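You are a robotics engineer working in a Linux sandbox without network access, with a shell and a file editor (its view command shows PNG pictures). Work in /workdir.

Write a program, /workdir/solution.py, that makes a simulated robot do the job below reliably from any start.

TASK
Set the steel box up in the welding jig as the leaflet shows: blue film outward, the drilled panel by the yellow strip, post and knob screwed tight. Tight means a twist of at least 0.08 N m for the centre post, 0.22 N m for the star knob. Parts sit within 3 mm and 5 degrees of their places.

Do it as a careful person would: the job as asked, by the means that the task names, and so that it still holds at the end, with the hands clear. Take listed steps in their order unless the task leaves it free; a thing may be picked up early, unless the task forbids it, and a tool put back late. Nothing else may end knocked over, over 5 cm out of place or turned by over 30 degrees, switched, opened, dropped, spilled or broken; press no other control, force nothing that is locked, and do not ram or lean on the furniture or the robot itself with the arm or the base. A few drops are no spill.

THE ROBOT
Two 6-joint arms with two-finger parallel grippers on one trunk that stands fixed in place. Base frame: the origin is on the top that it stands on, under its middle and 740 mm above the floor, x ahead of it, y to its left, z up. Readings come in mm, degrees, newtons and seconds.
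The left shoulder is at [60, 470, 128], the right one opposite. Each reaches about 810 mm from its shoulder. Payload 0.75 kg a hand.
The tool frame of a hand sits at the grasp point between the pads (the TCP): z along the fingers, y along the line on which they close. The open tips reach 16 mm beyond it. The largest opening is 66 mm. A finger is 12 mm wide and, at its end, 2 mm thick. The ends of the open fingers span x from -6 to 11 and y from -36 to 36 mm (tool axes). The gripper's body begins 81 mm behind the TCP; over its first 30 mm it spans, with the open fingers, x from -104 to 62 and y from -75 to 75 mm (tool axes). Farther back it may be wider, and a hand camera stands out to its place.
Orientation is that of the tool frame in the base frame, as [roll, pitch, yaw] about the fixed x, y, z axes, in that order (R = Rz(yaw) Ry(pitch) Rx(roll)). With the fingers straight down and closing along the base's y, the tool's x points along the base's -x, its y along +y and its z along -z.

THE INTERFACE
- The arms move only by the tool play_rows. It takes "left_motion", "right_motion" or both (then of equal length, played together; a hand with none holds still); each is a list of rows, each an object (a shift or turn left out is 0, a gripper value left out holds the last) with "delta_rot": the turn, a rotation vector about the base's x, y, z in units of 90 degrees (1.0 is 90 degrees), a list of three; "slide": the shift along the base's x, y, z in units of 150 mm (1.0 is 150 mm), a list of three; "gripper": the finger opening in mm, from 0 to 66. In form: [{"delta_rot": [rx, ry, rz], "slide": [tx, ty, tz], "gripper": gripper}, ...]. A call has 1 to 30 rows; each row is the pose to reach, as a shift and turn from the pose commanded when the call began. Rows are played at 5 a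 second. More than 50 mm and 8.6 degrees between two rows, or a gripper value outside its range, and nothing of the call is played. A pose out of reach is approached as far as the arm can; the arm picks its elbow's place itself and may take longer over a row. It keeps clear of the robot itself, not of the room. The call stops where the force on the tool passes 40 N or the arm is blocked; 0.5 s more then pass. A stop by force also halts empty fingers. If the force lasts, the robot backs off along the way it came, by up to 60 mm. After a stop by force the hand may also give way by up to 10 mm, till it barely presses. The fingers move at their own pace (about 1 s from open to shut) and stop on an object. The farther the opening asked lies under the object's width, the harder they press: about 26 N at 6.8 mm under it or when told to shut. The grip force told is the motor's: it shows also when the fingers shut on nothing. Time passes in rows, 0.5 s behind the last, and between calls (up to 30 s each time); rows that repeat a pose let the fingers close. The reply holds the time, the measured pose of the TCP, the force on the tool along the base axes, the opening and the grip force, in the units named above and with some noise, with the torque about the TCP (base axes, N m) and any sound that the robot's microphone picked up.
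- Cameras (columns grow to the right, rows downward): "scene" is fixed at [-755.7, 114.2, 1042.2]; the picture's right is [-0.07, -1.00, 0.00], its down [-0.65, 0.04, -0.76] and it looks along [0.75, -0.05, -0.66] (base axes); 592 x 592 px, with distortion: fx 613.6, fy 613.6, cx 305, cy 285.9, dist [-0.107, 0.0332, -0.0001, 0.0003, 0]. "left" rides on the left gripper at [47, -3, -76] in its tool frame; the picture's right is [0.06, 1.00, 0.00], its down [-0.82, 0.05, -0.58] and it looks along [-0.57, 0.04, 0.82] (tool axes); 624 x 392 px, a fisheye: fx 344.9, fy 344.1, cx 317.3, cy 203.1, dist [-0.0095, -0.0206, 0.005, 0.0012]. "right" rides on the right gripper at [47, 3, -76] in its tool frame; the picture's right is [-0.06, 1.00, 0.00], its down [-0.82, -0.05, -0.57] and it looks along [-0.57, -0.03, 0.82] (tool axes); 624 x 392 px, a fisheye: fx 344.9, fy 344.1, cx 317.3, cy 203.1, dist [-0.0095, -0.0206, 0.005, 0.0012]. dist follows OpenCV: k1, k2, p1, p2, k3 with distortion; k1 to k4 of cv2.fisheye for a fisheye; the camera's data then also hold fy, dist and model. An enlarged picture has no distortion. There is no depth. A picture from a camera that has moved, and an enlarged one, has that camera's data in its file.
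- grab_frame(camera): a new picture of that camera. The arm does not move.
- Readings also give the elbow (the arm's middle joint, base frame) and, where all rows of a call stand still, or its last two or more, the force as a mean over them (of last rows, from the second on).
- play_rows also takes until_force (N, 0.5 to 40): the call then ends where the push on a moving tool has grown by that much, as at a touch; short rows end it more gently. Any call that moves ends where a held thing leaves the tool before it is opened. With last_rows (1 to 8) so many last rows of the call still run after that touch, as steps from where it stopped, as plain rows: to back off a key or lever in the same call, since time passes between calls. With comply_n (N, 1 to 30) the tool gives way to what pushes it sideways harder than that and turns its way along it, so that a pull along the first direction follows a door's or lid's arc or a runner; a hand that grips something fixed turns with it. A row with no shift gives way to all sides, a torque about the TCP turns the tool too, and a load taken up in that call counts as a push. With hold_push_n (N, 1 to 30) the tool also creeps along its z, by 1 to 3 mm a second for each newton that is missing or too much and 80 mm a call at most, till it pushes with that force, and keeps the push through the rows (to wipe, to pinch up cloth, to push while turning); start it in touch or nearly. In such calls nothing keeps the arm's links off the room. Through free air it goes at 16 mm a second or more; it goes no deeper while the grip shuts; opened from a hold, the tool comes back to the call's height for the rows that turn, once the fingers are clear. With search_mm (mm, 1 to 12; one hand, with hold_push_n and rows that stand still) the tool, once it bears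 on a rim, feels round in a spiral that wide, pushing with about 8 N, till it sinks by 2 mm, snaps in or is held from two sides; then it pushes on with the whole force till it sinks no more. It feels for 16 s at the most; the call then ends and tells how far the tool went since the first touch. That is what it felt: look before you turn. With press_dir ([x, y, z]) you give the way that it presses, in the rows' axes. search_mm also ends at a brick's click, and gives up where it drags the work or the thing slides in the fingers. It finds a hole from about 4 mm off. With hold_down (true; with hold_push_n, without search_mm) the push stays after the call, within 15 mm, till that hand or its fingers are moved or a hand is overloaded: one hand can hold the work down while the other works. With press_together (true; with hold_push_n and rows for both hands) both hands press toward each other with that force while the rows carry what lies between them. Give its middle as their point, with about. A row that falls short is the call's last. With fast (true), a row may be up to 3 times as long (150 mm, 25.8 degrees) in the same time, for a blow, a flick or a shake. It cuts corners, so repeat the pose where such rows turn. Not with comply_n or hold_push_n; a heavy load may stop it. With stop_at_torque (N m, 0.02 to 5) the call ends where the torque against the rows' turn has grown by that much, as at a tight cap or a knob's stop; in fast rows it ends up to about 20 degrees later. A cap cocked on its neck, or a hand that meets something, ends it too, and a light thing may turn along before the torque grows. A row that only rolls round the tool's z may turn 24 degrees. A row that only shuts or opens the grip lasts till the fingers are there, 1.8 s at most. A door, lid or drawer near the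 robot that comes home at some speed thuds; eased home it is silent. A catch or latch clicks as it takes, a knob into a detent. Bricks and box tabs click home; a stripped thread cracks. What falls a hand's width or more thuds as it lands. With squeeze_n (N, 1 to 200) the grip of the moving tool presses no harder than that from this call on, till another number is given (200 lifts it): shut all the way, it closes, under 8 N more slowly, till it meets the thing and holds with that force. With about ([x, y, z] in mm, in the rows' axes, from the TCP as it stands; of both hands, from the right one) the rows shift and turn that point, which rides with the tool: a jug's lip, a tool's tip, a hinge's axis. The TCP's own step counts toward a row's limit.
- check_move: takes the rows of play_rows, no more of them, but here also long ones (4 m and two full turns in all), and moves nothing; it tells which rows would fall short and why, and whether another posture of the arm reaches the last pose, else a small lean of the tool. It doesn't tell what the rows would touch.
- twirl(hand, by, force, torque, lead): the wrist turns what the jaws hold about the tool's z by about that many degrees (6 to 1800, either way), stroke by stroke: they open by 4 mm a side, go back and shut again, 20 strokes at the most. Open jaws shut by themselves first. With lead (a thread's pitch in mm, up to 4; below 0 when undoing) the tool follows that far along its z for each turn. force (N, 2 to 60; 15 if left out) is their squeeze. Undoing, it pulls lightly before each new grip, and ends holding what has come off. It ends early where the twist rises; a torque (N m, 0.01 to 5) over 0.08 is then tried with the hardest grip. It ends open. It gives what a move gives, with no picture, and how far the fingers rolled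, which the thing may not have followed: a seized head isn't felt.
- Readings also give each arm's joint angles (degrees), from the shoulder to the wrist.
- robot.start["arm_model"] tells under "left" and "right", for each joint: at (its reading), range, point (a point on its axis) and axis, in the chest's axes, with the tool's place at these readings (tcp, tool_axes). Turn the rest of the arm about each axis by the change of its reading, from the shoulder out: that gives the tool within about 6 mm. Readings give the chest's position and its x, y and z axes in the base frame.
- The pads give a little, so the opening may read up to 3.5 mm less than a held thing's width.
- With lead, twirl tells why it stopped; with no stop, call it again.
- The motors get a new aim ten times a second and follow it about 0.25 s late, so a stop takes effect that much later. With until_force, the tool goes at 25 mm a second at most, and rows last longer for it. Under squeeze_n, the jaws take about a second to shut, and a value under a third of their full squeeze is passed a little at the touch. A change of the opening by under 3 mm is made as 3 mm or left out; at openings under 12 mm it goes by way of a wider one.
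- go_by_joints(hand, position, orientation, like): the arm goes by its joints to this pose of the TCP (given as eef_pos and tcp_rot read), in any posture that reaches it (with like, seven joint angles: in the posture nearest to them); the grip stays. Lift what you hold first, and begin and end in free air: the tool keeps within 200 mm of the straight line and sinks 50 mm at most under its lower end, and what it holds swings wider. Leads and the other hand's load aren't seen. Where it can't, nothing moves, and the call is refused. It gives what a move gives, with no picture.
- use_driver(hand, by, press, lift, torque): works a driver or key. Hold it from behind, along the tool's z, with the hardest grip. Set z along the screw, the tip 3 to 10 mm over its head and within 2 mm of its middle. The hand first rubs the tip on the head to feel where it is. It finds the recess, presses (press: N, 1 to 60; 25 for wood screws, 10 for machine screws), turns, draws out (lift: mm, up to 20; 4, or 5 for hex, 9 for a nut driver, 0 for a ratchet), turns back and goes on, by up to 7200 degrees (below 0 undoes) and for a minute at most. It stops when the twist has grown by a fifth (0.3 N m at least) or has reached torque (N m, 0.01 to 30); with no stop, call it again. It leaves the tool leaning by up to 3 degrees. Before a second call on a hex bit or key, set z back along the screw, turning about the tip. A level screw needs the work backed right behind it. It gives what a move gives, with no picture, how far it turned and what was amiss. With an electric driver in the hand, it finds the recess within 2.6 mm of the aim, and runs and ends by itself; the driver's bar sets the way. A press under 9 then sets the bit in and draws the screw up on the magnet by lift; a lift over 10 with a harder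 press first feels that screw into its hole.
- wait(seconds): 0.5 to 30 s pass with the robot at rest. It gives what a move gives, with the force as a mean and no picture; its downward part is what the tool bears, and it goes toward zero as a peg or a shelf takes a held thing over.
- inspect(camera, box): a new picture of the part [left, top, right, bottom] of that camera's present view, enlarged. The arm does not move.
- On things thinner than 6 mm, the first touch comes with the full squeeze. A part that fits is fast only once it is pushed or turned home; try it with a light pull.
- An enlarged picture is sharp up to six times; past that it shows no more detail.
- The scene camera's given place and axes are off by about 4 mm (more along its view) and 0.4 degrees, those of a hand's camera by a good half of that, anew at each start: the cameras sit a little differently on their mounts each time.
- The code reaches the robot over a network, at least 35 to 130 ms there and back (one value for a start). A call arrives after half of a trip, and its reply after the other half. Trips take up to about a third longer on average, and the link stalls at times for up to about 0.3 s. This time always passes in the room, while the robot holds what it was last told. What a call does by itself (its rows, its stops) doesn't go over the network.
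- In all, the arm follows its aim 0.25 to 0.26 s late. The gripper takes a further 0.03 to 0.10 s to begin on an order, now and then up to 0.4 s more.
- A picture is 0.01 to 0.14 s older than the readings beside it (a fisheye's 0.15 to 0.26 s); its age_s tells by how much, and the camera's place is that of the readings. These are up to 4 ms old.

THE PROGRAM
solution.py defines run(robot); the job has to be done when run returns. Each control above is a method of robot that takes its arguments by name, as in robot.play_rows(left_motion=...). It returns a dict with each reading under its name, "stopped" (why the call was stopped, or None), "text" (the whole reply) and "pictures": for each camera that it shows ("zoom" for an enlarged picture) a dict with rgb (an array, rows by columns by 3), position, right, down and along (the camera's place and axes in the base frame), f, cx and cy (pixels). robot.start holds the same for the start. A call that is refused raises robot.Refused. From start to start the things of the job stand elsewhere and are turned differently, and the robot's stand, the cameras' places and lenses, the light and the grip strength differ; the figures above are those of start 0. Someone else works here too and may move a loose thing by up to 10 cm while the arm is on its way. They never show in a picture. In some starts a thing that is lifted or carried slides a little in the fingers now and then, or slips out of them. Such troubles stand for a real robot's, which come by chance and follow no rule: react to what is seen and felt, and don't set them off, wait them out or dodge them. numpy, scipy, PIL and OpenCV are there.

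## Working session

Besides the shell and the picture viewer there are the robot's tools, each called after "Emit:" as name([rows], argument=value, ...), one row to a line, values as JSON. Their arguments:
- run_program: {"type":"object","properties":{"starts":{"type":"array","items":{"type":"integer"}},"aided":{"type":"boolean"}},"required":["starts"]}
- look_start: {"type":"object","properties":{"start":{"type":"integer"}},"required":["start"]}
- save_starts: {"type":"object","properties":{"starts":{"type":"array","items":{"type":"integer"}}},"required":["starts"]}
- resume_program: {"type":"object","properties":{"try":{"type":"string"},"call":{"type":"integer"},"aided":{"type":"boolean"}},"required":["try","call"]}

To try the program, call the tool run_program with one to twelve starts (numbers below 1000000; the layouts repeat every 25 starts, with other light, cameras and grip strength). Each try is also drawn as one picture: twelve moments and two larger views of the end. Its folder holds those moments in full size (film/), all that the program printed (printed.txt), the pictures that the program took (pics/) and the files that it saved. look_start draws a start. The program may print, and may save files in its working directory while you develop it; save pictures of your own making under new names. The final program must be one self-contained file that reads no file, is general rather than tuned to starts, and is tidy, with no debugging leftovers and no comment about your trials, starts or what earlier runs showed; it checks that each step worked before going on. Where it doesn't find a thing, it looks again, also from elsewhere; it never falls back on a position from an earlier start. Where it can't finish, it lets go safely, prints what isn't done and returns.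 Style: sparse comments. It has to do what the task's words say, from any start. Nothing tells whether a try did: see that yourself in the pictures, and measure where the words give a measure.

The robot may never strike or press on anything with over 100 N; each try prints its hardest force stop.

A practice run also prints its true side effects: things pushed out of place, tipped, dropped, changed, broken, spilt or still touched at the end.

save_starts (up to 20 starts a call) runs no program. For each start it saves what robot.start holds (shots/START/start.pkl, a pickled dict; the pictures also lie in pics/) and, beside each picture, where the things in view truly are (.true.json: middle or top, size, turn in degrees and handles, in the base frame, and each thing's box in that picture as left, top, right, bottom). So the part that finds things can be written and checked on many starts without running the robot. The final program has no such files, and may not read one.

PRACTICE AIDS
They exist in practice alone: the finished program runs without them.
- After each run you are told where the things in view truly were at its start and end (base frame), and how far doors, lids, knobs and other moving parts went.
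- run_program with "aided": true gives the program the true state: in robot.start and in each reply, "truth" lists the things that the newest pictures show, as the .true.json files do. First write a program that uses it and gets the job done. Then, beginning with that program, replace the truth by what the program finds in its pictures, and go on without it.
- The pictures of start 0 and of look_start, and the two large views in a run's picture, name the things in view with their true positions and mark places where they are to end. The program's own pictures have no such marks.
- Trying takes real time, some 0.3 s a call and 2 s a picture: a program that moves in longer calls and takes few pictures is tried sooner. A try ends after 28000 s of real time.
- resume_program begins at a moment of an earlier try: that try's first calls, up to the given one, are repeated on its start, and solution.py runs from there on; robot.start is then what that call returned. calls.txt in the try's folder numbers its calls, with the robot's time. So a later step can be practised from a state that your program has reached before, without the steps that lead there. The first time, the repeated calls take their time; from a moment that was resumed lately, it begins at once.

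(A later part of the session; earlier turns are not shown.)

```bash
cd /workdir; ls -la . src runs; wc -l src/*.py *.py
```

```text
.:
total 174824
drwxr-xr-x  7 agent agent      4096 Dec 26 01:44 .
drwxr-xr-x 22 root  root       4096 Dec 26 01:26 ..
-rw-r--r--  1 agent agent      2248 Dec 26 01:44 calfit.py
-rw-r--r--  1 agent agent      2948 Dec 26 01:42 dev.py
-rw-r--r--  1 agent agent       707 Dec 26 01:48 e1.py
-rw-r--r--  1 agent agent      1913 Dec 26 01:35 explore_lib.py
-rw-r--r--  1 agent agent      2176 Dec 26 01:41 jigfit.py
-rw-r--r--  1 agent agent 178332833 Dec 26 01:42 jigobs.pkl
-rw-r--r--  1 agent agent    600584 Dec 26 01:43 jigobs2.pkl
-rw-r--r--  1 agent agent       703 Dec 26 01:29 mont.py
drwxr-xr-x  2 agent agent      4096 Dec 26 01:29 pics
drwxr-xr-x 11 agent agent      4096 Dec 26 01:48 runs
drwxr-xr-x 22 agent agent      4096 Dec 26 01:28 shots
-rw-r--r--  1 agent agent     10213 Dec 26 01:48 solution.py
drwxr-xr-x  2 agent agent      4096 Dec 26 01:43 src
drwxr-xr-x  3 agent agent      4096 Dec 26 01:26 start0
-rw-r--r--  1 agent agent      1920 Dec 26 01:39 t1.py
-rw-r--r--  1 agent agent      1736 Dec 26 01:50 t2.py
-rw-r--r--  1 agent agent       735 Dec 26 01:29 tab.py

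runs:
total 44
drwxr-xr-x 11 agent agent 4096 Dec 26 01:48 .
drwxr-xr-x  7 agent agent 4096 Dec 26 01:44 ..
drwxr-xr-x  4 agent agent 4096 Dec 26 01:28 002_start0
drwxr-xr-x  4 agent agent 4096 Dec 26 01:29 003_start1
drwxr-xr-x  4 agent agent 4096 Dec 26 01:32 004_start1
drwxr-xr-x  4 agent agent 4096 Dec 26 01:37 005_start1
drwxr-xr-x  4 agent agent 4096 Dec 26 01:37 005_start2
drwxr-xr-x  4 agent agent 4096 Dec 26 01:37 005_start5
drwxr-xr-x  4 agent agent 4096 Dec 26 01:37 005_start7
drwxr-xr-x  4 agent agent 4096 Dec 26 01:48 006_start0
drwxr-xr-x  4 agent agent 4096 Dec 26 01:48 006_start9

src:
total 40
drwxr-xr-x 2 agent agent 4096 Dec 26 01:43 .
drwxr-xr-x 7 agent agent 4096 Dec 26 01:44 ..
-rw-r--r-- 1 agent agent 5856 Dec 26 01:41 a_geom.py
-rw-r--r-- 1 agent agent 1737 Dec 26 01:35 b_kin.py
-rw-r--r-- 1 agent agent 4165 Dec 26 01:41 c_shape.py
-rw-r--r-- 1 agent agent 1039 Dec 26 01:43 d_parts.py
-rw-r--r-- 1 agent agent 5002 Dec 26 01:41 e_fit.py
  171 src/a_geom.py
   48 src/b_kin.py
   88 src/c_shape.py
   25 src/d_parts.py
  108 src/e_fit.py
   40 calfit.py
   51 dev.py
   15 e1.py
   36 explore_lib.py
   33 jigfit.py
   14 mont.py
  270 solution.py
   23 t1.py
   29 t2.py
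    9 tab.py
  960 total
```

```bash
cd /workdir; cat src/a_geom.py src/b_kin.py
```

```text
import math

import cv2
import numpy as np
from scipy.optimize import least_squares
from scipy.spatial.transform import Rotation

X, Y, Z = np.eye(3)


def vec(*a):
    return np.array(a, float)


def unit(v):
    return v / (np.linalg.norm(v, axis=-1, keepdims=True) + 1e-12)


def norm(v):
    return float(np.linalg.norm(v))


def rot(v):
    return cv2.Rodrigues(np.radians(np.asarray(v, float)))[0]


def rotvec(R):
    return Rotation.from_matrix(R).as_rotvec(degrees=True)


def rz(a):
    return rot(Z * a)


def wrap(a, period=360.0):
    return (a + period / 2) % period - period / 2


def heading(v):
    return math.degrees(math.atan2(v[1], v[0]))


def angle(a, b):
    return math.degrees(math.acos(np.clip(unit(a) @ unit(b), -1, 1)))


def between(a, b):
    return rot(unit(np.cross(a, b)) * angle(a, b))


def pose(p=(0, 0, 0), R=None):
    T = np.eye(4)
    T[:3, 3] = p
    if R is not None:
        T[:3, :3] = R
    return T


def inv(T):
    return pose(-T[:3, :3].T @ T[:3, 3], T[:3, :3].T)


def apply(T, P):
    return np.asarray(P, float) @ T[:3, :3].T + T[:3, 3]


def shifted(T, d):
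    return pose(T[:3, 3] + d, T[:3, :3])


def turned(T, R, about=None):
    c = T[:3, 3] if about is None else about
    return pose(c + R @ (T[:3, 3] - c), R @ T[:3, :3])


def gap(A, B):
    return norm(A[:3, 3] - B[:3, 3]), norm(rotvec(A[:3, :3] @ B[:3, :3].T))


def blend(A, B, s):
    return pose(A[:3, 3] + s * (B[:3, 3] - A[:3, 3]), rot(s * rotvec(B[:3, :3] @ A[:3, :3].T)) @ A[:3, :3])


class View:
    """A picture with its lens; T is the camera's pose in the base frame."""

    def __init__(self, pic):
        self.rgb = np.ascontiguousarray(pic["rgb"])
        self.h, self.w = self.rgb.shape[:2]
        axes = np.array([pic["right"], pic["down"], pic["along"]], float).T
        self.T = pose(pic["position"], Rotation.from_matrix(axes).as_matrix())
        self.f = vec(pic["f"], pic.get("fy", pic["f"]))
        self.c = vec(pic["cx"], pic["cy"])
        self.dist = np.array(pic.get("dist", [0] * 5), float)
        self.fisheye = pic.get("model") == "fisheye"
        self.free = np.ones((self.h, self.w), bool)
        lab = cv2.cvtColor(self.rgb.astype(np.float32) / 255, cv2.COLOR_RGB2Lab)
        self.lab = cv2.GaussianBlur(lab, (0, 0), 0.6)
        self.grain = 0.35 + 1.5 * float(np.median(np.linalg.norm(self.lab[:, 2:] - self.lab[:, :-2], axis=2))) / 2
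        self.tensors = {}

    def tensor(self, blur):
        """Edge direction as a doubled angle, fading to zero where there is no edge."""
        if blur not in self.tensors:
            gx, gy = (cv2.Sobel(self.lab, cv2.CV_32F, *d) / 8 for d in ((1, 0), (0, 1)))
            t = np.stack([(gx * gx - gy * gy).sum(2), 2 * (gx * gy).sum(2)], 2)
            t /= (gx * gx + gy * gy).sum(2)[..., None] + (3 * self.grain) ** 2
            t[~self.free] = 0
            t[[0, -1]] = t[:, [0, -1]] = 0
            self.tensors[blur] = cv2.GaussianBlur(t, (0, 0), blur)
        return self.tensors[blur]

    def mask_fingers(self, tool, opening, margin=4):
        mask = np.zeros((self.h, self.w), np.uint8)
        corners = np.array([(6.5, 0, 16), (-3.3, 0, 16), (-17, 5.5, -52), (-21, 7, -75), (0, 70, -75),
                            (26, 70, -46), (26, 14, -46), (13, 27, -33), (6.5, 1.5, 16), (6.5, 0, 16)])
        P = np.vstack([np.linspace(a, b, 12) for a, b in zip(corners, corners[1:])])
        for side in (1, -1):
            Q = (P + Y * opening / 2) * (1, side, 1)
            for part in (Q, Q[24:72], np.vstack([Q[:36], Q[84:]])):
                cv2.fillPoly(mask, [np.clip(self.project(apply(tool, part)), -9000, 9000).astype(np.int32)], 1)
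        size = 2 * round(margin * self.f[0] / 345) + 1
        self.fingers = mask > 0
        self.free = cv2.dilate(mask, cv2.getStructuringElement(cv2.MORPH_ELLIPSE, (size, size))) == 0
        self.tensors = {}

    def pixels(self, P):
        """Points in the camera's frame to pixels."""
        P = np.asarray(P, float)
        k = self.dist
        if self.fisheye:
            r = np.hypot(P[..., 0], P[..., 1]) + 1e-9
            t = np.minimum(np.arctan2(r, P[..., 2]), 1.5)
            t2 = t * t
            d = t * (1 + t2 * (k[0] + t2 * (k[1] + t2 * (k[2] + t2 * k[3]))))
            return P[..., :2] * (d / r)[..., None] * self.f + self.c
        u = P[..., :2] / np.maximum(P[..., 2:], 1e-3)
        r2 = np.minimum((u * u).sum(-1), 1.5)
        x, y = u[..., 0], u[..., 1]
        g = 1 + r2 * (k[0] + r2 * (k[1] + r2 * k[4]))
        u = np.stack([x * g + 2 * k[2] * x * y + k[3] * (r2 + 2 * x * x),
                      y * g + k[2] * (r2 + 2 * y * y) + 2 * k[3] * x * y], -1)
        return u * self.f + self.c

    def rays(self, uv):
        """Pixels to unit rays in the camera's frame."""
        uv = np.asarray(uv, float)
        u = (uv - self.c) / self.f
        if self.fisheye:
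            k = self.dist
            d = np.linalg.norm(u, axis=-1) + 1e-9
            t = d.copy()
            for _ in range(8):
                t2 = t * t
                t = d / (1 + t2 * (k[0] + t2 * (k[1] + t2 * (k[2] + t2 * k[3]))))
            return np.concatenate([u * (np.sin(t) / d)[..., None], np.cos(t)[..., None]], -1)
        one = np.ones_like(u[..., :1])
        for _ in range(8 if self.dist.any() else 0):
            u = u + (uv - self.pixels(np.concatenate([u, one], -1))) / self.f
        return unit(np.concatenate([u, one], -1))

    def project(self, P):
        return self.pixels(apply(inv(self.T), P))

    def on_plane(self, uv, z):
        d = self.rays(uv) @ self.T[:3, :3].T
        return self.T[:3, 3] + d * ((z - self.T[2, 3]) / np.minimum(d[..., 2:], -1e-3))

    def inside(self, uv, margin=0):
        return ((uv[..., 0] > margin) & (uv[..., 0] < self.w - 1 - margin)
                & (uv[..., 1] > margin) & (uv[..., 1] < self.h - 1 - margin))


UPPER, FORE, HAND = 305.85, 300.0, 199.7
CRANK = 11.23
LOW = vec(-175, -104 + CRANK, 2 - CRANK, -175, -105, -175)
HIGH = vec(175, 70 + CRANK, 178 - CRANK, 175, 126, 175)
AXES = (Z, Y, Y, Z, Y, Z)
LINKS = (0, UPPER, FORE, 0, 0, HAND)


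def chain(q, shoulder):
    """Joint points, joint axes and the tool's pose."""
    R, p, points, axes = np.eye(3), shoulder, [], []
    for a, axis, length in zip(q, AXES, LINKS):
        points.append(p)
        axes.append(R @ axis)
        R = R @ rot(axis * a)
        p = p + R[:, 2] * length
    return np.array(points), np.array(axes), pose(p, R)


def forward(q, shoulder):
    return chain(q, shoulder)[2]


def backward(T, shoulder, near=None):
    """Elbow-up joint angles for a tool pose, or None where it is too far."""
    w = T[:3, 3] - HAND * T[:3, 2] - shoulder
    d = norm(w)
    if not 60 < d < UPPER + FORE - 0.5:
        return None
    bend = math.degrees(math.acos((d * d - UPPER ** 2 - FORE ** 2) / (2 * UPPER * FORE)))
    lift = angle(w, Z) - math.degrees(math.acos((d * d + UPPER ** 2 - FORE ** 2) / (2 * UPPER * d)))
    M = (rz(heading(w)) @ rot(Y * (lift + bend))).T @ T[:3, :3]
    q = vec(heading(w), lift, bend, heading(M[:, 2]), angle(M[:, 2], Z), heading((-M[2, 0], M[2, 1])))
    other = vec(*q[:3], wrap(q[3] + 180), -q[4], wrap(q[5] + 180))
    if near is not None and abs(other[3] - near[3]) < abs(q[3] - near[3]):
        return other
    return q


def slack(q):
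    return -1e3 if q is None else float(np.minimum(q - LOW, HIGH - q).min())


def downward(yaw, lean=0.0, toward=0.0):
    """Tool axes with the camera looking along yaw and the fingers leaning toward a heading."""
    return rot(rz(toward) @ Y * -lean) @ rz(yaw) @ np.diag([-1.0, 1.0, -1.0])
```

```bash
cd /workdir; cat src/c_shape.py src/d_parts.py src/e_fit.py
```

```text
class Shape:
    """Sampled edges and solid pieces of a part, in its own frame."""

    def __init__(self, step=2.5):
        self.step = step
        self.edges = np.zeros((0, 13))
        self.rods, self.boxes, self.drums = [], [], []

    def add(self, P, along, n1, n2, hollow):
        cols = [np.broadcast_to(v, P.shape) for v in (P, along, n1, n2)]
        self.edges = np.vstack([self.edges, np.hstack(cols + [np.full((len(P), 1), hollow)])])

    def line(self, a, b, n1, n2=None, hollow=False):
        a, b = vec(*a), vec(*b)
        n = max(1, round(norm(b - a) / self.step))
        self.add(a + np.outer((np.arange(n) + 0.5) / n, b - a), unit(b - a), n1, n1 if n2 is None else n2, hollow)

    def circle(self, c, r, face=Z, side=0, hollow=False):
        n = max(10, round(2 * np.pi * r / self.step))
        u = X if abs(face[0]) < 0.5 else Y
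        a = np.arange(n) * 2 * np.pi / n
        out = np.outer(np.cos(a), u) + np.outer(np.sin(a), np.cross(face, u))
        self.add(vec(*c) + r * out, np.cross(face, out), face, out * side if side else face, hollow)

    def prism(self, outline, lo, hi, axes=(X, Y, Z), ends=(True, True)):
        """An anticlockwise outline drawn out along the third axis."""
        P = np.array(outline, float) @ np.array(axes[:2])
        w = axes[2]
        sides = unit(np.roll(P, -1, 0) - P)
        normals = np.cross(sides, w)
        for i, p in enumerate(P):
            bend = np.cross(sides[i - 1], sides[i]) @ w
            if abs(bend) > 0.5:
                self.line(p + w * lo, p + w * hi, normals[i - 1], normals[i], bend < 0)
            for level, n, wanted in zip((lo, hi), (-w, w), ends):
                if wanted:
                    self.line(p + w * level, P[(i + 1) % len(P)] + w * level, n, normals[i])

    def box(self, lo, hi, foot=True):
        self.prism([(lo[0], lo[1]), (hi[0], lo[1]), (hi[0], hi[1]), (lo[0], hi[1])], lo[2], hi[2], ends=(foot, True))
        self.boxes.append((vec(*lo), vec(*hi)))

    def rod(self, x, y, r, lo, hi, ends=(True, True)):
        self.rods.append((x, y, r, lo, hi))
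        self.drums.append((x, y, r, lo, hi))
        for level, n, wanted in zip((lo, hi), (-Z, Z), ends):
            if wanted:
                self.circle((x, y, level), r, n, 1)

    def hides(self, P, eye, grow=-0.25):
        """Which of the points the solid pieces hide from the eye."""
        D = eye - P
        D = np.where(np.abs(D) < 1e-6, 1e-6, D)
        hidden = np.zeros(len(P), bool)
        for lo, hi in self.boxes:
            a, b = (lo - grow - P) / D, (hi + grow - P) / D
            hidden |= np.maximum(np.minimum(a, b).max(1), 0) < np.minimum(np.maximum(a, b).min(1), 1)
        flat = (D[:, :2] ** 2).sum(1)
        for x, y, r, lo, hi in self.drums:
            o = P[:, :2] - (x, y)
            mid = -(o * D[:, :2]).sum(1) / flat
            half = np.sqrt(np.maximum(mid ** 2 - ((o * o).sum(1) - (r + grow) ** 2) / flat, 0))
            a, b = (lo - grow - P[:, 2]) / D[:, 2], (hi + grow - P[:, 2]) / D[:, 2]
            hidden |= (np.maximum(np.maximum(mid - half, np.minimum(a, b)), 0)
                       < np.minimum(np.minimum(mid + half, np.maximum(a, b)), 1))
        return hidden

    def seen_from(self, eye):
        """Visible edge points and their directions."""
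        E = self.edges
        to_eye = unit(eye - E[:, :3])
        a, b = (to_eye * E[:, 6:9]).sum(1), (to_eye * E[:, 9:12]).sum(1)
        keep = np.where(E[:, 12] > 0, np.minimum(a, b) > 0.1, np.maximum(a, b) > 0.03)
        P, D = [E[keep, :3]], [E[keep, 3:6]]
        for x, y, r, lo, hi in self.rods:
            d = eye[:2] - (x, y)
            if norm(d) > 1.5 * r:
                n = max(1, round((hi - lo) / self.step))
                levels = lo + (np.arange(n) + 0.5) * (hi - lo) / n
                for s in (1, -1):
                    t = math.atan2(d[1], d[0]) + s * math.acos(r / norm(d))
                    P.append(vec(x + r * math.cos(t), y + r * math.sin(t), 0) + np.outer(levels, Z))
                    D.append(np.tile(Z, (n, 1)))
        P, D = np.vstack(P), np.vstack(D)
        keep = ~self.hides(P, eye)
        return P[keep], D[keep]


PLATE = 12.0


def make_jig(stud=True):
    s = Shape(3.0)
    s.box((-128.85, -103.7, 0), (128.85, 103.7, PLATE), foot=False)
    s.prism([(-110.3, -103.4), (110.3, -103.4), (110.3, -88.8), (-110.3, -88.8)], PLATE, PLATE + 0.2, ends=(False, True))
    s.step = 1.8
    for a, b in ((1, 1), (1, -1), (-1, 1), (-1, -1)):
        s.rod(a * 119, b * 94, 4.85, PLATE, PLATE + 3.5)
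        for x, y in ((a * 16, b * 72), (a * 97, b * 16)):
            s.rod(x, y, 3.97, PLATE, PLATE + 12.5, (True, False))
            s.circle((x, y, PLATE + 15.6), 2.53)
        square = np.array([(-1, -1), (1, -1), (1, 1), (-1, 1)])
        foot = vec(a * 82.5, b * 57.5) + 6.75 * square
        s.prism(foot, PLATE, PLATE + 12, ends=(True, False))
        s.boxes.append((vec(*foot[0], PLATE), vec(*foot[2], PLATE + 14)))
        top = vec(a * 83.45, b * 58.45) + 5.15 * square
        for i in range(4):
            s.line((*top[i - 1], PLATE + 17.85), (*top[i], PLATE + 17.85), Z)
    if stud:
        s.circle((0, 0, PLATE + 10.95), 2.97)
    return s


def sample(image, uv):
    flat = uv.reshape(-1, 2).astype(np.float32)
    pad = -len(flat) % 1024
    grid = np.vstack([flat, np.zeros((pad, 2), np.float32)]).reshape(-1, 1024, 2)
    out = cv2.remap(image, grid, None, cv2.INTER_LINEAR, borderMode=cv2.BORDER_REPLICATE)
    return out.reshape((-1,) + image.shape[2:])[:len(flat)].reshape(uv.shape[:-1] + image.shape[2:])


def outline(view, shape, T, others=()):
    """Edge points of a shape that the picture can show: model points, pixels and their normals."""
    eye = view.T[:3, 3]
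    P, D = shape.seen_from(apply(inv(T), eye))
    W = apply(T, P)
    uv = view.project(W)
    along = view.project(apply(T, P + 0.2 * D)) - uv
    keep = view.inside(uv, 3) & ((W - eye) @ view.T[:3, 2] > 5)
    keep &= np.linalg.norm(along, axis=1) > 0.04 * view.f[0] / np.linalg.norm(W - eye, axis=1)
    keep[keep] = view.free[uv[keep, 1].astype(int), uv[keep, 0].astype(int)]
    for other, U in others:
        keep &= ~other.hides(apply(inv(U), W), apply(inv(U), eye), 1.5)
    along = unit(along[keep])
    return P[keep], uv[keep], np.stack([-along[:, 1], along[:, 0]], 1)


def edge_offsets(view, uv, normals, reach):
    """Up to three edges across each point: offsets in pixels and strengths."""
    t = np.arange(-reach - 1.5, reach + 1.51, 0.5)
    along = np.stack([normals[:, 1], -normals[:, 0]], 1)
    grid = uv[:, None] + t[None, :, None] * normals[:, None]
    profile = sum(sample(view.lab, grid + k * along[:, None]) for k in (-1.2, 0, 1.2)) / 3
    g = np.linalg.norm(profile[:, 4:] - profile[:, :-4], axis=2) / 2
    a, b, c = g[:, :-2], g[:, 1:-1], g[:, 2:]
    peak = np.where((b > a) & (b >= c) & (b > 0.3 * g.max(1, keepdims=True)), b, 0)
    where = t[3:-3] + 0.25 * (a - c) / np.minimum(a - 2 * b + c, -1e-6)
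    best = np.argsort(-peak, 1)[:, :3]
    return np.take_along_axis(where, best, 1), np.take_along_axis(peak, best, 1)


def nudged(T, x):
    return T @ pose(x[:3], rot(x[3:]))


def deviation(T, ref):
    D = inv(ref) @ T
    return np.concatenate([D[:3, 3], rotvec(D[:3, :3])])


class Fit:
    def __init__(self, T, share=0.0, count=0, info=None):
        self.T, self.share, self.count = T, share, count
        self.info = np.zeros((6, 6)) if info is None else info


def refine(views, shape, T, sigma, reaches=(6, 3, 2), others=(), prior=None):
    """Fit a shape's edges to pictures; sigma is how far it may stray, in mm and degrees of its own frame."""
    prior = T if prior is None else prior
    stiff = np.diag(1 / np.square(np.array(sigma, float)))
    fit = Fit(T)
    for reach in reaches:
        found = []
        for view in views:
            P, uv, normals = outline(view, shape, T, others)
            if len(P):
                found.append((view, P, uv, normals) + edge_offsets(view, uv, normals, reach))
        if sum(len(f[1]) for f in found) < 8:
            return Fit(T)
        for width in (1.0, 0.7, 0.5, 0.4):
            width = max(1.1, width * reach)
            info, pull, good, total = np.zeros((6, 6)), np.zeros(6), 0, 0
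            for view, P, uv, normals, offsets, strength in found:
                now = view.project(apply(T, P))
                slope = np.stack([((view.project(apply(T, P + 0.05 * e)) - now) * normals).sum(1) / 0.05
                                  for e in np.eye(3)], 1)
                J = np.hstack([slope, np.cross(P, slope) * np.pi / 180])
                miss = offsets - ((now - uv) * normals).sum(1)[:, None]
                trust = np.clip((strength - view.grain) / (3 * view.grain), 0, 1)
                weight = trust * np.maximum(1 - (miss / (1.5 * width)) ** 2, 0) ** 2
                pick = np.arange(len(P)), weight.argmax(1)
                w, miss = weight[pick], miss[pick]
                info += J.T @ (J * w[:, None])
                pull += J.T @ (w * miss)
                good += int(((w > 0.1) & (np.abs(miss) < 1.1)).sum())
                total += len(P)
            T = nudged(T, np.linalg.solve(info + stiff, pull - stiff @ deviation(T, prior)))
            fit = Fit(T, good / total, good, info)
    return fit


def edge_scores(view, uv, normals, blur):
    """How well the picture's edges run along the given ones; the last but one axis is averaged."""
    t = sample(view.tensor(blur), uv)
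    nx, ny = normals[..., 0], normals[..., 1]
    return (t[..., 0] * (nx * nx - ny * ny) + t[..., 1] * 2 * nx * ny).mean(-1)


def best_shift(view, shape, T, reach, others=(), blur=1.5):
    """The shift in the picture at which the shape's edges match best: (score, from, to)."""
    _, uv, normals = outline(view, shape, T, others)
    if len(uv) < 8:
        return -1.0, view.c, view.c
    thin = slice(None, None, 1 + len(uv) // 250)
    steps = np.arange(-reach, reach + 0.1, blur)
    shifts = np.stack(np.meshgrid(steps, steps), -1).reshape(-1, 2)
    scores = edge_scores(view, uv[thin] + shifts[:, None], normals[thin], blur)
    k = int(scores.argmax())
    return float(scores[k]), uv.mean(0), uv.mean(0) + shifts[k]
```

```bash
cd /workdir; cat dev.py calfit.py explore_lib.py solution.py
```

```text
import glob,json,pickle,sys,os
from PIL import Image
for _f in sorted(glob.glob('/workdir/src/[a-y]_*.py')): exec(compile(open(_f).read(),_f,'exec'))
np.set_printoptions(precision=2,suppress=True,linewidth=200)
def loadpic(f):
    d=json.load(open(f.replace('.png','.json'))); d['rgb']=np.array(Image.open(f).convert('RGB')); return d
def save(f,im): Image.fromarray(im).save(f)
def draw(view,items,scale=1,others=()):
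    im=cv2.resize(view.rgb,None,fx=scale,fy=scale,interpolation=cv2.INTER_CUBIC)
    cs,_=cv2.findContours((~view.free).astype(np.uint8),cv2.RETR_LIST,cv2.CHAIN_APPROX_SIMPLE)
    cv2.drawContours(im,[(c*scale).astype(np.int32) for c in cs],-1,(0,120,255),1)
    for it in items:
        sh,T=it[:2]; col=it[2] if len(it)>2 else (0,255,0)
        _,uv,n=outline(view,sh,T,others)
        for u in uv:
            x,y=np.round((u+0.5)*scale-0.5).astype(int); im[max(y,0):y+1+(scale>1),max(x,0):x+1+(scale>1)]=col
    return im
def grid(ims,cols,f):
    h=max(i.shape[0] for i in ims);w=max(i.shape[1] for i in ims); rows=(len(ims)+cols-1)//cols
    W=np.zeros((h*rows,w*cols,3),np.uint8)
    for k,i in enumerate(ims): W[h*(k//cols):h*(k//cols)+i.shape[0],w*(k%cols):w*(k%cols)+i.shape[1]]=i
    save(f,W)
def bundle(build,p,obs,free,iters=4,reach=2.5,sigma=(20,20,20,5,5,5),damp=2.0):
    p=dict(p)
    for it in range(iters):
        sh=build(p); alt=[build({**p,k:p[k]+1e-3}) for k in free]
        H=np.eye(len(free))*damp; g=np.zeros(len(free)); shares=[]
        for o in obs:
            v,T=o[:2]; oth=o[2] if len(o)>2 else ()
            f=refine([v],sh,T,sigma,(3,2),oth); T=o[1]=f.T; shares.append(f.share)
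            P,uv,n=outline(v,sh,T,oth)
            if len(P)<10: continue
            off,st=edge_offsets(v,uv,n,reach)
            w=np.clip((st-v.grain)/(3*v.grain),0,1)*np.maximum(1-(off/(reach*1.1))**2,0)**2; k=w.argmax(1); i=np.arange(len(P)); w=w[i,k]; off=off[i,k]
            sl=np.stack([((v.project(apply(T,P+0.05*e))-uv)*n).sum(1)/0.05 for e in np.eye(3)],1); Jp=np.hstack([sl,np.cross(P,sl)*np.pi/180])
            cols=[]
            for a in alt:
                P2,uv2,_=outline(v,a,T,oth)
                if len(P2)!=len(P) or np.abs(P2-P).max()>0.05:
                    j=((P[:,None]-P2[None])**2).sum(2).argmin(1); ok=np.abs(P2[j]-P).max(1)<0.05
                    cols.append(((uv2[j]-uv)*n).sum(1)/1e-3*ok)
                else: cols.append(((uv2-uv)*n).sum(1)/1e-3)
            Jk=np.stack(cols,1); A=Jp.T@(Jp*w[:,None])+np.diag(1/np.square(sigma)); B=Jp.T@(Jk*w[:,None]); Ai=np.linalg.inv(A)
            H+=Jk.T@(Jk*w[:,None])-B.T@Ai@B; g+=Jk.T@(w*off)-B.T@Ai@(Jp.T@(w*off))
        d=np.linalg.solve(H,g)
        for k,x in zip(free,d): p[k]+=x
        print(it,round(np.mean(shares),3),{k:round(float(p[k]),2) for k in free})
    return p
def qof(r,side='left'):
    j=r[side+'_joint angles']; g=-1 if side=='left' else 1
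    return vec(g*j[0],j[1]+CRANK,j[3]-CRANK,g*j[4],j[5],g*j[6])
from dev import *
sh=vec(60,470,128)
MASS=[(1,(0,0,200),0.8),(2,(0,0,110),0.35),(3,(0,0,-40),0.4),(4,(0,0,30),0.1),(5,(-15,0,90),0.6)]
def torques(q):
    pts,ax,T=chain(q,sh); R=np.eye(3); Rs=[]
    for a,x in zip(q,AXES): R=R@rot(x*a); Rs.append(R)
    t=np.zeros((6,3))
    for k,c,m in MASS:
        p=pts[k]+Rs[k]@vec(*c)
        for j in range(k+1): t[j]+=np.cross(p-pts[j],-Z*9.81*m)/1000
    return (t*ax).sum(1),t,Rs
def true_pose(q,P,tq):
    R=np.eye(3);p=sh.copy()
    qq=q+P['off']+P['gain']*(q-vec(-38,5,105,0,70,0))/57.3+P['sag']*tq[0]+P['lash']*np.tanh(tq[0]/0.03)+P['sin']*np.sin(np.radians(q))+P['cos']*np.cos(np.radians(q))
    for j in range(6):
        o=[a for a in (X,Y,Z) if a is not AXES[j]]
        R=R@rot(o[0]*P['tw'][2*j]+o[1]*P['tw'][2*j+1]+P['bend'][j]*(tq[2][j].T@tq[1][j]*(1-AXES[j])))@rot(AXES[j]*qq[j]); p=p+R[:,2]*(LINKS[j]+P['len'][j])
    pts,ax,T=chain(q,sh)
    p=p+(np.cross(ax,T[:3,3]-pts)*np.radians(P['pos'])[:,None]).sum(0)
    return pose(p,R)
SZ=dict(pos=6,off=6,gain=6,sag=6,lash=6,sin=6,cos=6,tw=12,len=6,bend=6,cam=6,jig=3,zed=1)
def run(obs,sig,show=True,test=None):
    keys=[k for k in SZ if k in sig]; S=np.concatenate([np.broadcast_to(sig[k],SZ[k]) for k in keys]).astype(float)
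    T0=obs[0][1]; J0=vec(T0[0,3],T0[1,3],heading(T0[:3,0]))
    def unpack(x):
        P={k:np.zeros(n) for k,n in SZ.items()};i=0
        for k in keys: P[k]=x[i:i+SZ[k]]*S[i:i+SZ[k]];i+=SZ[k]
        return P
    def prep(obs): return [(e['q'],torques(e['q']),inv(forward(e['q'],sh))@C,inv(C)@T,np.linalg.cholesky(np.linalg.inv(np.linalg.inv(info)*2+np.diag([.1,.1,.1,.04,.04,.04])**2)).T) for e,T,s,n,info,C in obs]
    D=prep(obs)
    def errs(x,D):
        P=unpack(x); j=J0+P['jig']; J=pose((j[0],j[1],P['zed'][0]),rz(j[2])); cam=pose(P['cam'][:3],rot(P['cam'][3:]))
        return [deviation(true_pose(q,P,tq)@cam@M@CJ,J) for q,tq,M,CJ,W in D]
    f=lambda x:np.concatenate([d[4]@e for d,e in zip(D,errs(x,D))]+[x])
    r=least_squares(f,np.zeros(len(S)),method='lm'); E=np.array(errs(r.x,D))
    print('cost',round(r.cost,1),'rms',np.sqrt((E**2).mean(0)))
    if test: print('  test',np.array(errs(r.x,prep(test))))
    if show:
        for k in keys: print('  ',k,unpack(r.x)[k])
    return unpack(r.x),E

import pickle, time
LOG=[]
class Arm:
    def __init__(s,robot,side='left'):
        s.r=robot; s.side=side; s.sh=vec(60,470 if side=='left' else -470,128); s.note(robot.start); s.cmd=s.T.copy()
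    def note(s,r):
        s.last=r; k=s.side+'_'
        s.T=pose(r[k+'eef_pos'],Rotation.from_euler('xyz',r[k+'tcp_rot'],degrees=True).as_matrix())
        j=r[k+'joint angles']; g=-1 if s.side=='left' else 1
        s.q=vec(g*j[0],j[1]+CRANK,j[3]-CRANK,g*j[4],j[5],g*j[6]); s.F=np.array(r.get(k+'mean force',r[k+'force']))
    def play(s,Ts,g=None,**k):
        for i in range(0,len(Ts),30):
            rows=[dict(slide=list((T[:3,3]-s.cmd[:3,3])/150),delta_rot=list(rotvec(T[:3,:3]@s.cmd[:3,:3].T)/90)) for T in Ts[i:i+30]]
            if g is not None:
                for r in rows: r['gripper']=float(g)
            r=s.r.play_rows(**{s.side+'_motion':rows},**k); s.note(r); s.cmd=Ts[i:i+30][-1]
            LOG.append(dict(kind='move',cmd=s.cmd,r=r))
            if r['stopped']: print('stopped',r['stopped']); s.cmd=s.T.copy(); break
        return r
    def line(s,T,step=30,hold=1,**k):
        d,a=gap(T,s.cmd); n=int(max(1,np.ceil(d/step),np.ceil(a/8)))
        return s.play([blend(s.cmd,T,(i+1)/n) for i in range(n)]+[T]*hold,**k)
    def joint(s,T,hold=1,**k):
        q0=backward(s.cmd,s.sh,s.q); q1=backward(T,s.sh); assert slack(q1)>0,(q1,T)
        n=1
        while True:
            Ts=[forward(q0+(q1-q0)*i/n,s.sh) for i in range(n+1)]
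            if all(d<40 and a<8 for d,a in (gap(A,B) for A,B in zip(Ts,Ts[1:]))): break
            n+=1
        return s.play(Ts[1:]+[T]*hold,**k)
    def shot(s,box=None,tag=''):
        r=s.r.grab_frame(camera=s.side) if box is None else s.r.inspect(camera=s.side,box=box)
        p=list(r['pictures'].values())[0]
        LOG.append(dict(kind='shot',pic=p,T=s.T,q=s.q,r=s.last,tag=tag)); return View(p)
def dump(): pickle.dump(LOG,open('log.pkl','wb'))
import math

import cv2
import numpy as np
from scipy.optimize import least_squares
from scipy.spatial.transform import Rotation

X, Y, Z = np.eye(3)


def vec(*a):
    return np.array(a, float)


def unit(v):
    return v / (np.linalg.norm(v, axis=-1, keepdims=True) + 1e-12)


def norm(v):
    return float(np.linalg.norm(v))


def rot(v):
    return cv2.Rodrigues(np.radians(np.asarray(v, float)))[0]


def rotvec(R):
    return Rotation.from_matrix(R).as_rotvec(degrees=True)


def rz(a):
    return rot(Z * a)


def wrap(a, period=360.0):
    return (a + period / 2) % period - period / 2


def heading(v):
    return math.degrees(math.atan2(v[1], v[0]))


def angle(a, b):
    return math.degrees(math.acos(np.clip(unit(a) @ unit(b), -1, 1)))


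def between(a, b):
    return rot(unit(np.cross(a, b)) * angle(a, b))


def pose(p=(0, 0, 0), R=None):
    T = np.eye(4)
    T[:3, 3] = p
    if R is not None:
        T[:3, :3] = R
    return T


def inv(T):
    return pose(-T[:3, :3].T @ T[:3, 3], T[:3, :3].T)


def apply(T, P):
    return np.asarray(P, float) @ T[:3, :3].T + T[:3, 3]


def shifted(T, d):
    return pose(T[:3, 3] + d, T[:3, :3])


def turned(T, R, about=None):
    c = T[:3, 3] if about is None else about
    return pose(c + R @ (T[:3, 3] - c), R @ T[:3, :3])


def gap(A, B):
    return norm(A[:3, 3] - B[:3, 3]), norm(rotvec(A[:3, :3] @ B[:3, :3].T))


def blend(A, B, s):
    return pose(A[:3, 3] + s * (B[:3, 3] - A[:3, 3]), rot(s * rotvec(B[:3, :3] @ A[:3, :3].T)) @ A[:3, :3])


class View:
    """A picture with its lens; T is the camera's pose in the base frame."""

    def __init__(self, pic):
        self.rgb = np.ascontiguousarray(pic["rgb"])
        self.h, self.w = self.rgb.shape[:2]
        axes = np.array([pic["right"], pic["down"], pic["along"]], float).T
        self.T = pose(pic["position"], Rotation.from_matrix(axes).as_matrix())
        self.f = vec(pic["f"], pic.get("fy", pic["f"]))
        self.c = vec(pic["cx"], pic["cy"])
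        self.dist = np.array(pic.get("dist", [0] * 5), float)
        self.fisheye = pic.get("model") == "fisheye"
        self.free = np.ones((self.h, self.w), bool)
        lab = cv2.cvtColor(self.rgb.astype(np.float32) / 255, cv2.COLOR_RGB2Lab)
        self.lab = cv2.GaussianBlur(lab, (0, 0), 0.6)
        self.grain = 0.35 + 1.5 * float(np.median(np.linalg.norm(self.lab[:, 2:] - self.lab[:, :-2], axis=2))) / 2
        self.tensors = {}

    def tensor(self, blur):
        """Edge direction as a doubled angle, fading to zero where there is no edge."""
        if blur not in self.tensors:
            gx, gy = (cv2.Sobel(self.lab, cv2.CV_32F, *d) / 8 for d in ((1, 0), (0, 1)))
            t = np.stack([(gx * gx - gy * gy).sum(2), 2 * (gx * gy).sum(2)], 2)
            t /= (gx * gx + gy * gy).sum(2)[..., None] + (3 * self.grain) ** 2
            t[~self.free] = 0
            t[[0, -1]] = t[:, [0, -1]] = 0
            self.tensors[blur] = cv2.GaussianBlur(t, (0, 0), blur)
        return self.tensors[blur]

    def mask_fingers(self, tool, opening, margin=4):
        mask = np.zeros((self.h, self.w), np.uint8)
        corners = np.array([(6.5, 0, 16), (-3.3, 0, 16), (-17, 5.5, -52), (-21, 7, -75), (0, 70, -75),
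                            (26, 70, -46), (26, 14, -46), (13, 27, -33), (6.5, 1.5, 16), (6.5, 0, 16)])
        P = np.vstack([np.linspace(a, b, 12) for a, b in zip(corners, corners[1:])])
        for side in (1, -1):
            Q = (P + Y * opening / 2) * (1, side, 1)
            for part in (Q, Q[24:72], np.vstack([Q[:36], Q[84:]])):
                cv2.fillPoly(mask, [np.clip(self.project(apply(tool, part)), -9000, 9000).astype(np.int32)], 1)
        size = 2 * round(margin * self.f[0] / 345) + 1
        self.fingers = mask > 0
        self.free = cv2.dilate(mask, cv2.getStructuringElement(cv2.MORPH_ELLIPSE, (size, size))) == 0
        self.tensors = {}

    def pixels(self, P):
        """Points in the camera's frame to pixels."""
        P = np.asarray(P, float)
        k = self.dist
        if self.fisheye:
            r = np.hypot(P[..., 0], P[..., 1]) + 1e-9
            t = np.minimum(np.arctan2(r, P[..., 2]), 1.5)
            t2 = t * t
            d = t * (1 + t2 * (k[0] + t2 * (k[1] + t2 * (k[2] + t2 * k[3]))))
            return P[..., :2] * (d / r)[..., None] * self.f + self.c
        u = P[..., :2] / np.maximum(P[..., 2:], 1e-3)
        r2 = np.minimum((u * u).sum(-1), 1.5)
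        x, y = u[..., 0], u[..., 1]
        g = 1 + r2 * (k[0] + r2 * (k[1] + r2 * k[4]))
        u = np.stack([x * g + 2 * k[2] * x * y + k[3] * (r2 + 2 * x * x),
                      y * g + k[2] * (r2 + 2 * y * y) + 2 * k[3] * x * y], -1)
        return u * self.f + self.c

    def rays(self, uv):
        """Pixels to unit rays in the camera's frame."""
        uv = np.asarray(uv, float)
        u = (uv - self.c) / self.f
        if self.fisheye:
            k = self.dist
            d = np.linalg.norm(u, axis=-1) + 1e-9
            t = d.copy()
            for _ in range(8):
                t2 = t * t
                t = d / (1 + t2 * (k[0] + t2 * (k[1] + t2 * (k[2] + t2 * k[3]))))
            return np.concatenate([u * (np.sin(t) / d)[..., None], np.cos(t)[..., None]], -1)
        one = np.ones_like(u[..., :1])
        for _ in range(8 if self.dist.any() else 0):
            u = u + (uv - self.pixels(np.concatenate([u, one], -1))) / self.f
        return unit(np.concatenate([u, one], -1))

    def project(self, P):
        return self.pixels(apply(inv(self.T), P))

    def on_plane(self, uv, z):
        d = self.rays(uv) @ self.T[:3, :3].T
        return self.T[:3, 3] + d * ((z - self.T[2, 3]) / np.minimum(d[..., 2:], -1e-3))

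    def inside(self, uv, margin=0):
        return ((uv[..., 0] > margin) & (uv[..., 0] < self.w - 1 - margin)
                & (uv[..., 1] > margin) & (uv[..., 1] < self.h - 1 - margin))


UPPER, FORE, HAND = 305.85, 300.0, 199.7
CRANK = 11.23
LOW = vec(-175, -104 + CRANK, 2 - CRANK, -175, -105, -175)
HIGH = vec(175, 70 + CRANK, 178 - CRANK, 175, 126, 175)
AXES = (Z, Y, Y, Z, Y, Z)
LINKS = (0, UPPER, FORE, 0, 0, HAND)


def chain(q, shoulder):
    """Joint points, joint axes and the tool's pose."""
    R, p, points, axes = np.eye(3), shoulder, [], []
    for a, axis, length in zip(q, AXES, LINKS):
        points.append(p)
        axes.append(R @ axis)
        R = R @ rot(axis * a)
        p = p + R[:, 2] * length
    return np.array(points), np.array(axes), pose(p, R)


def forward(q, shoulder):
    return chain(q, shoulder)[2]


def backward(T, shoulder, near=None):
    """Elbow-up joint angles for a tool pose, or None where it is too far."""
    w = T[:3, 3] - HAND * T[:3, 2] - shoulder
    d = norm(w)
    if not 60 < d < UPPER + FORE - 0.5:
        return None
    bend = math.degrees(math.acos((d * d - UPPER ** 2 - FORE ** 2) / (2 * UPPER * FORE)))
    lift = angle(w, Z) - math.degrees(math.acos((d * d + UPPER ** 2 - FORE ** 2) / (2 * UPPER * d)))
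    M = (rz(heading(w)) @ rot(Y * (lift + bend))).T @ T[:3, :3]
    q = vec(heading(w), lift, bend, heading(M[:, 2]), angle(M[:, 2], Z), heading((-M[2, 0], M[2, 1])))
    other = vec(*q[:3], wrap(q[3] + 180), -q[4], wrap(q[5] + 180))
    if near is not None and abs(other[3] - near[3]) < abs(q[3] - near[3]):
        return other
    return q


def slack(q):
    return -1e3 if q is None else float(np.minimum(q - LOW, HIGH - q).min())


def downward(yaw, lean=0.0, toward=0.0):
    """Tool axes with the camera looking along yaw and the fingers leaning toward a heading."""
    return rot(rz(toward) @ Y * -lean) @ rz(yaw) @ np.diag([-1.0, 1.0, -1.0])

import pickle, time
LOG=[]
class Arm:
    def __init__(s,robot,side='left'):
        s.r=robot; s.side=side; s.sh=vec(60,470 if side=='left' else -470,128); s.note(robot.start); s.cmd=s.T.copy()
    def note(s,r):
        s.last=r; k=s.side+'_'
        s.T=pose(r[k+'eef_pos'],Rotation.from_euler('xyz',r[k+'tcp_rot'],degrees=True).as_matrix())
        j=r[k+'joint angles']; g=-1 if s.side=='left' else 1
        s.q=vec(g*j[0],j[1]+CRANK,j[3]-CRANK,g*j[4],j[5],g*j[6]); s.F=np.array(r.get(k+'mean force',r[k+'force']))
    def play(s,Ts,g=None,**k):
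        for i in range(0,len(Ts),30):
            rows=[dict(slide=list((T[:3,3]-s.cmd[:3,3])/150),delta_rot=list(rotvec(T[:3,:3]@s.cmd[:3,:3].T)/90)) for T in Ts[i:i+30]]
            if g is not None:
                for r in rows: r['gripper']=float(g)
            r=s.r.play_rows(**{s.side+'_motion':rows},**k); s.note(r); s.cmd=Ts[i:i+30][-1]
            LOG.append(dict(kind='move',cmd=s.cmd,r=r))
            if r['stopped']: print('stopped',r['stopped']); s.cmd=s.T.copy(); break
        return r
    def line(s,T,step=30,hold=1,**k):
        d,a=gap(T,s.cmd); n=int(max(1,np.ceil(d/step),np.ceil(a/8)))
        return s.play([blend(s.cmd,T,(i+1)/n) for i in range(n)]+[T]*hold,**k)
    def joint(s,T,hold=1,**k):
        q0=backward(s.cmd,s.sh,s.q); q1=backward(T,s.sh); assert slack(q1)>0,(q1,T)
        n=1
        while True:
            Ts=[forward(q0+(q1-q0)*i/n,s.sh) for i in range(n+1)]
            if all(d<40 and a<8 for d,a in (gap(A,B) for A,B in zip(Ts,Ts[1:]))): break
            n+=1
        return s.play(Ts[1:]+[T]*hold,**k)
    def shot(s,box=None,tag=''):
        r=s.r.grab_frame(camera=s.side) if box is None else s.r.inspect(camera=s.side,box=box)
        p=list(r['pictures'].values())[0]
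        LOG.append(dict(kind='shot',pic=p,T=s.T,q=s.q,r=s.last,tag=tag)); return View(p)
def dump(): pickle.dump(LOG,open('log.pkl','wb'))
def run(robot):
    v=View(robot.start['pictures']['scene'])
    def zoom(p,r):
        c=v.project(vec(*p)); k=max(r*v.f[0]/norm(vec(*p)-v.T[:3,3]),25)
        c=np.clip(c,k,591-k)
        robot.inspect(camera='scene',box=[int(c[0]-k),int(c[1]-k),int(c[0]+k),int(c[1]+k)])
    T={t['name']:t for t in robot.start['truth']}
    for n,r in (('star knob',50),('thrust washer',50),('panel rack',130),('centre post',70),('top cover',100)):
        zoom(T[n]['centre'] if n in T else (0,0,50),r)
    zoom((0,0,80),120)
    a=Arm(robot)
    az=heading(vec(380,400,0)-v.T[:3,3])
    for yaw in (az+90,az):
        yaw=wrap(yaw+10,180)-10
        a.joint(pose((380,400,230),downward(yaw))); zoom((380,400,330),170)
```

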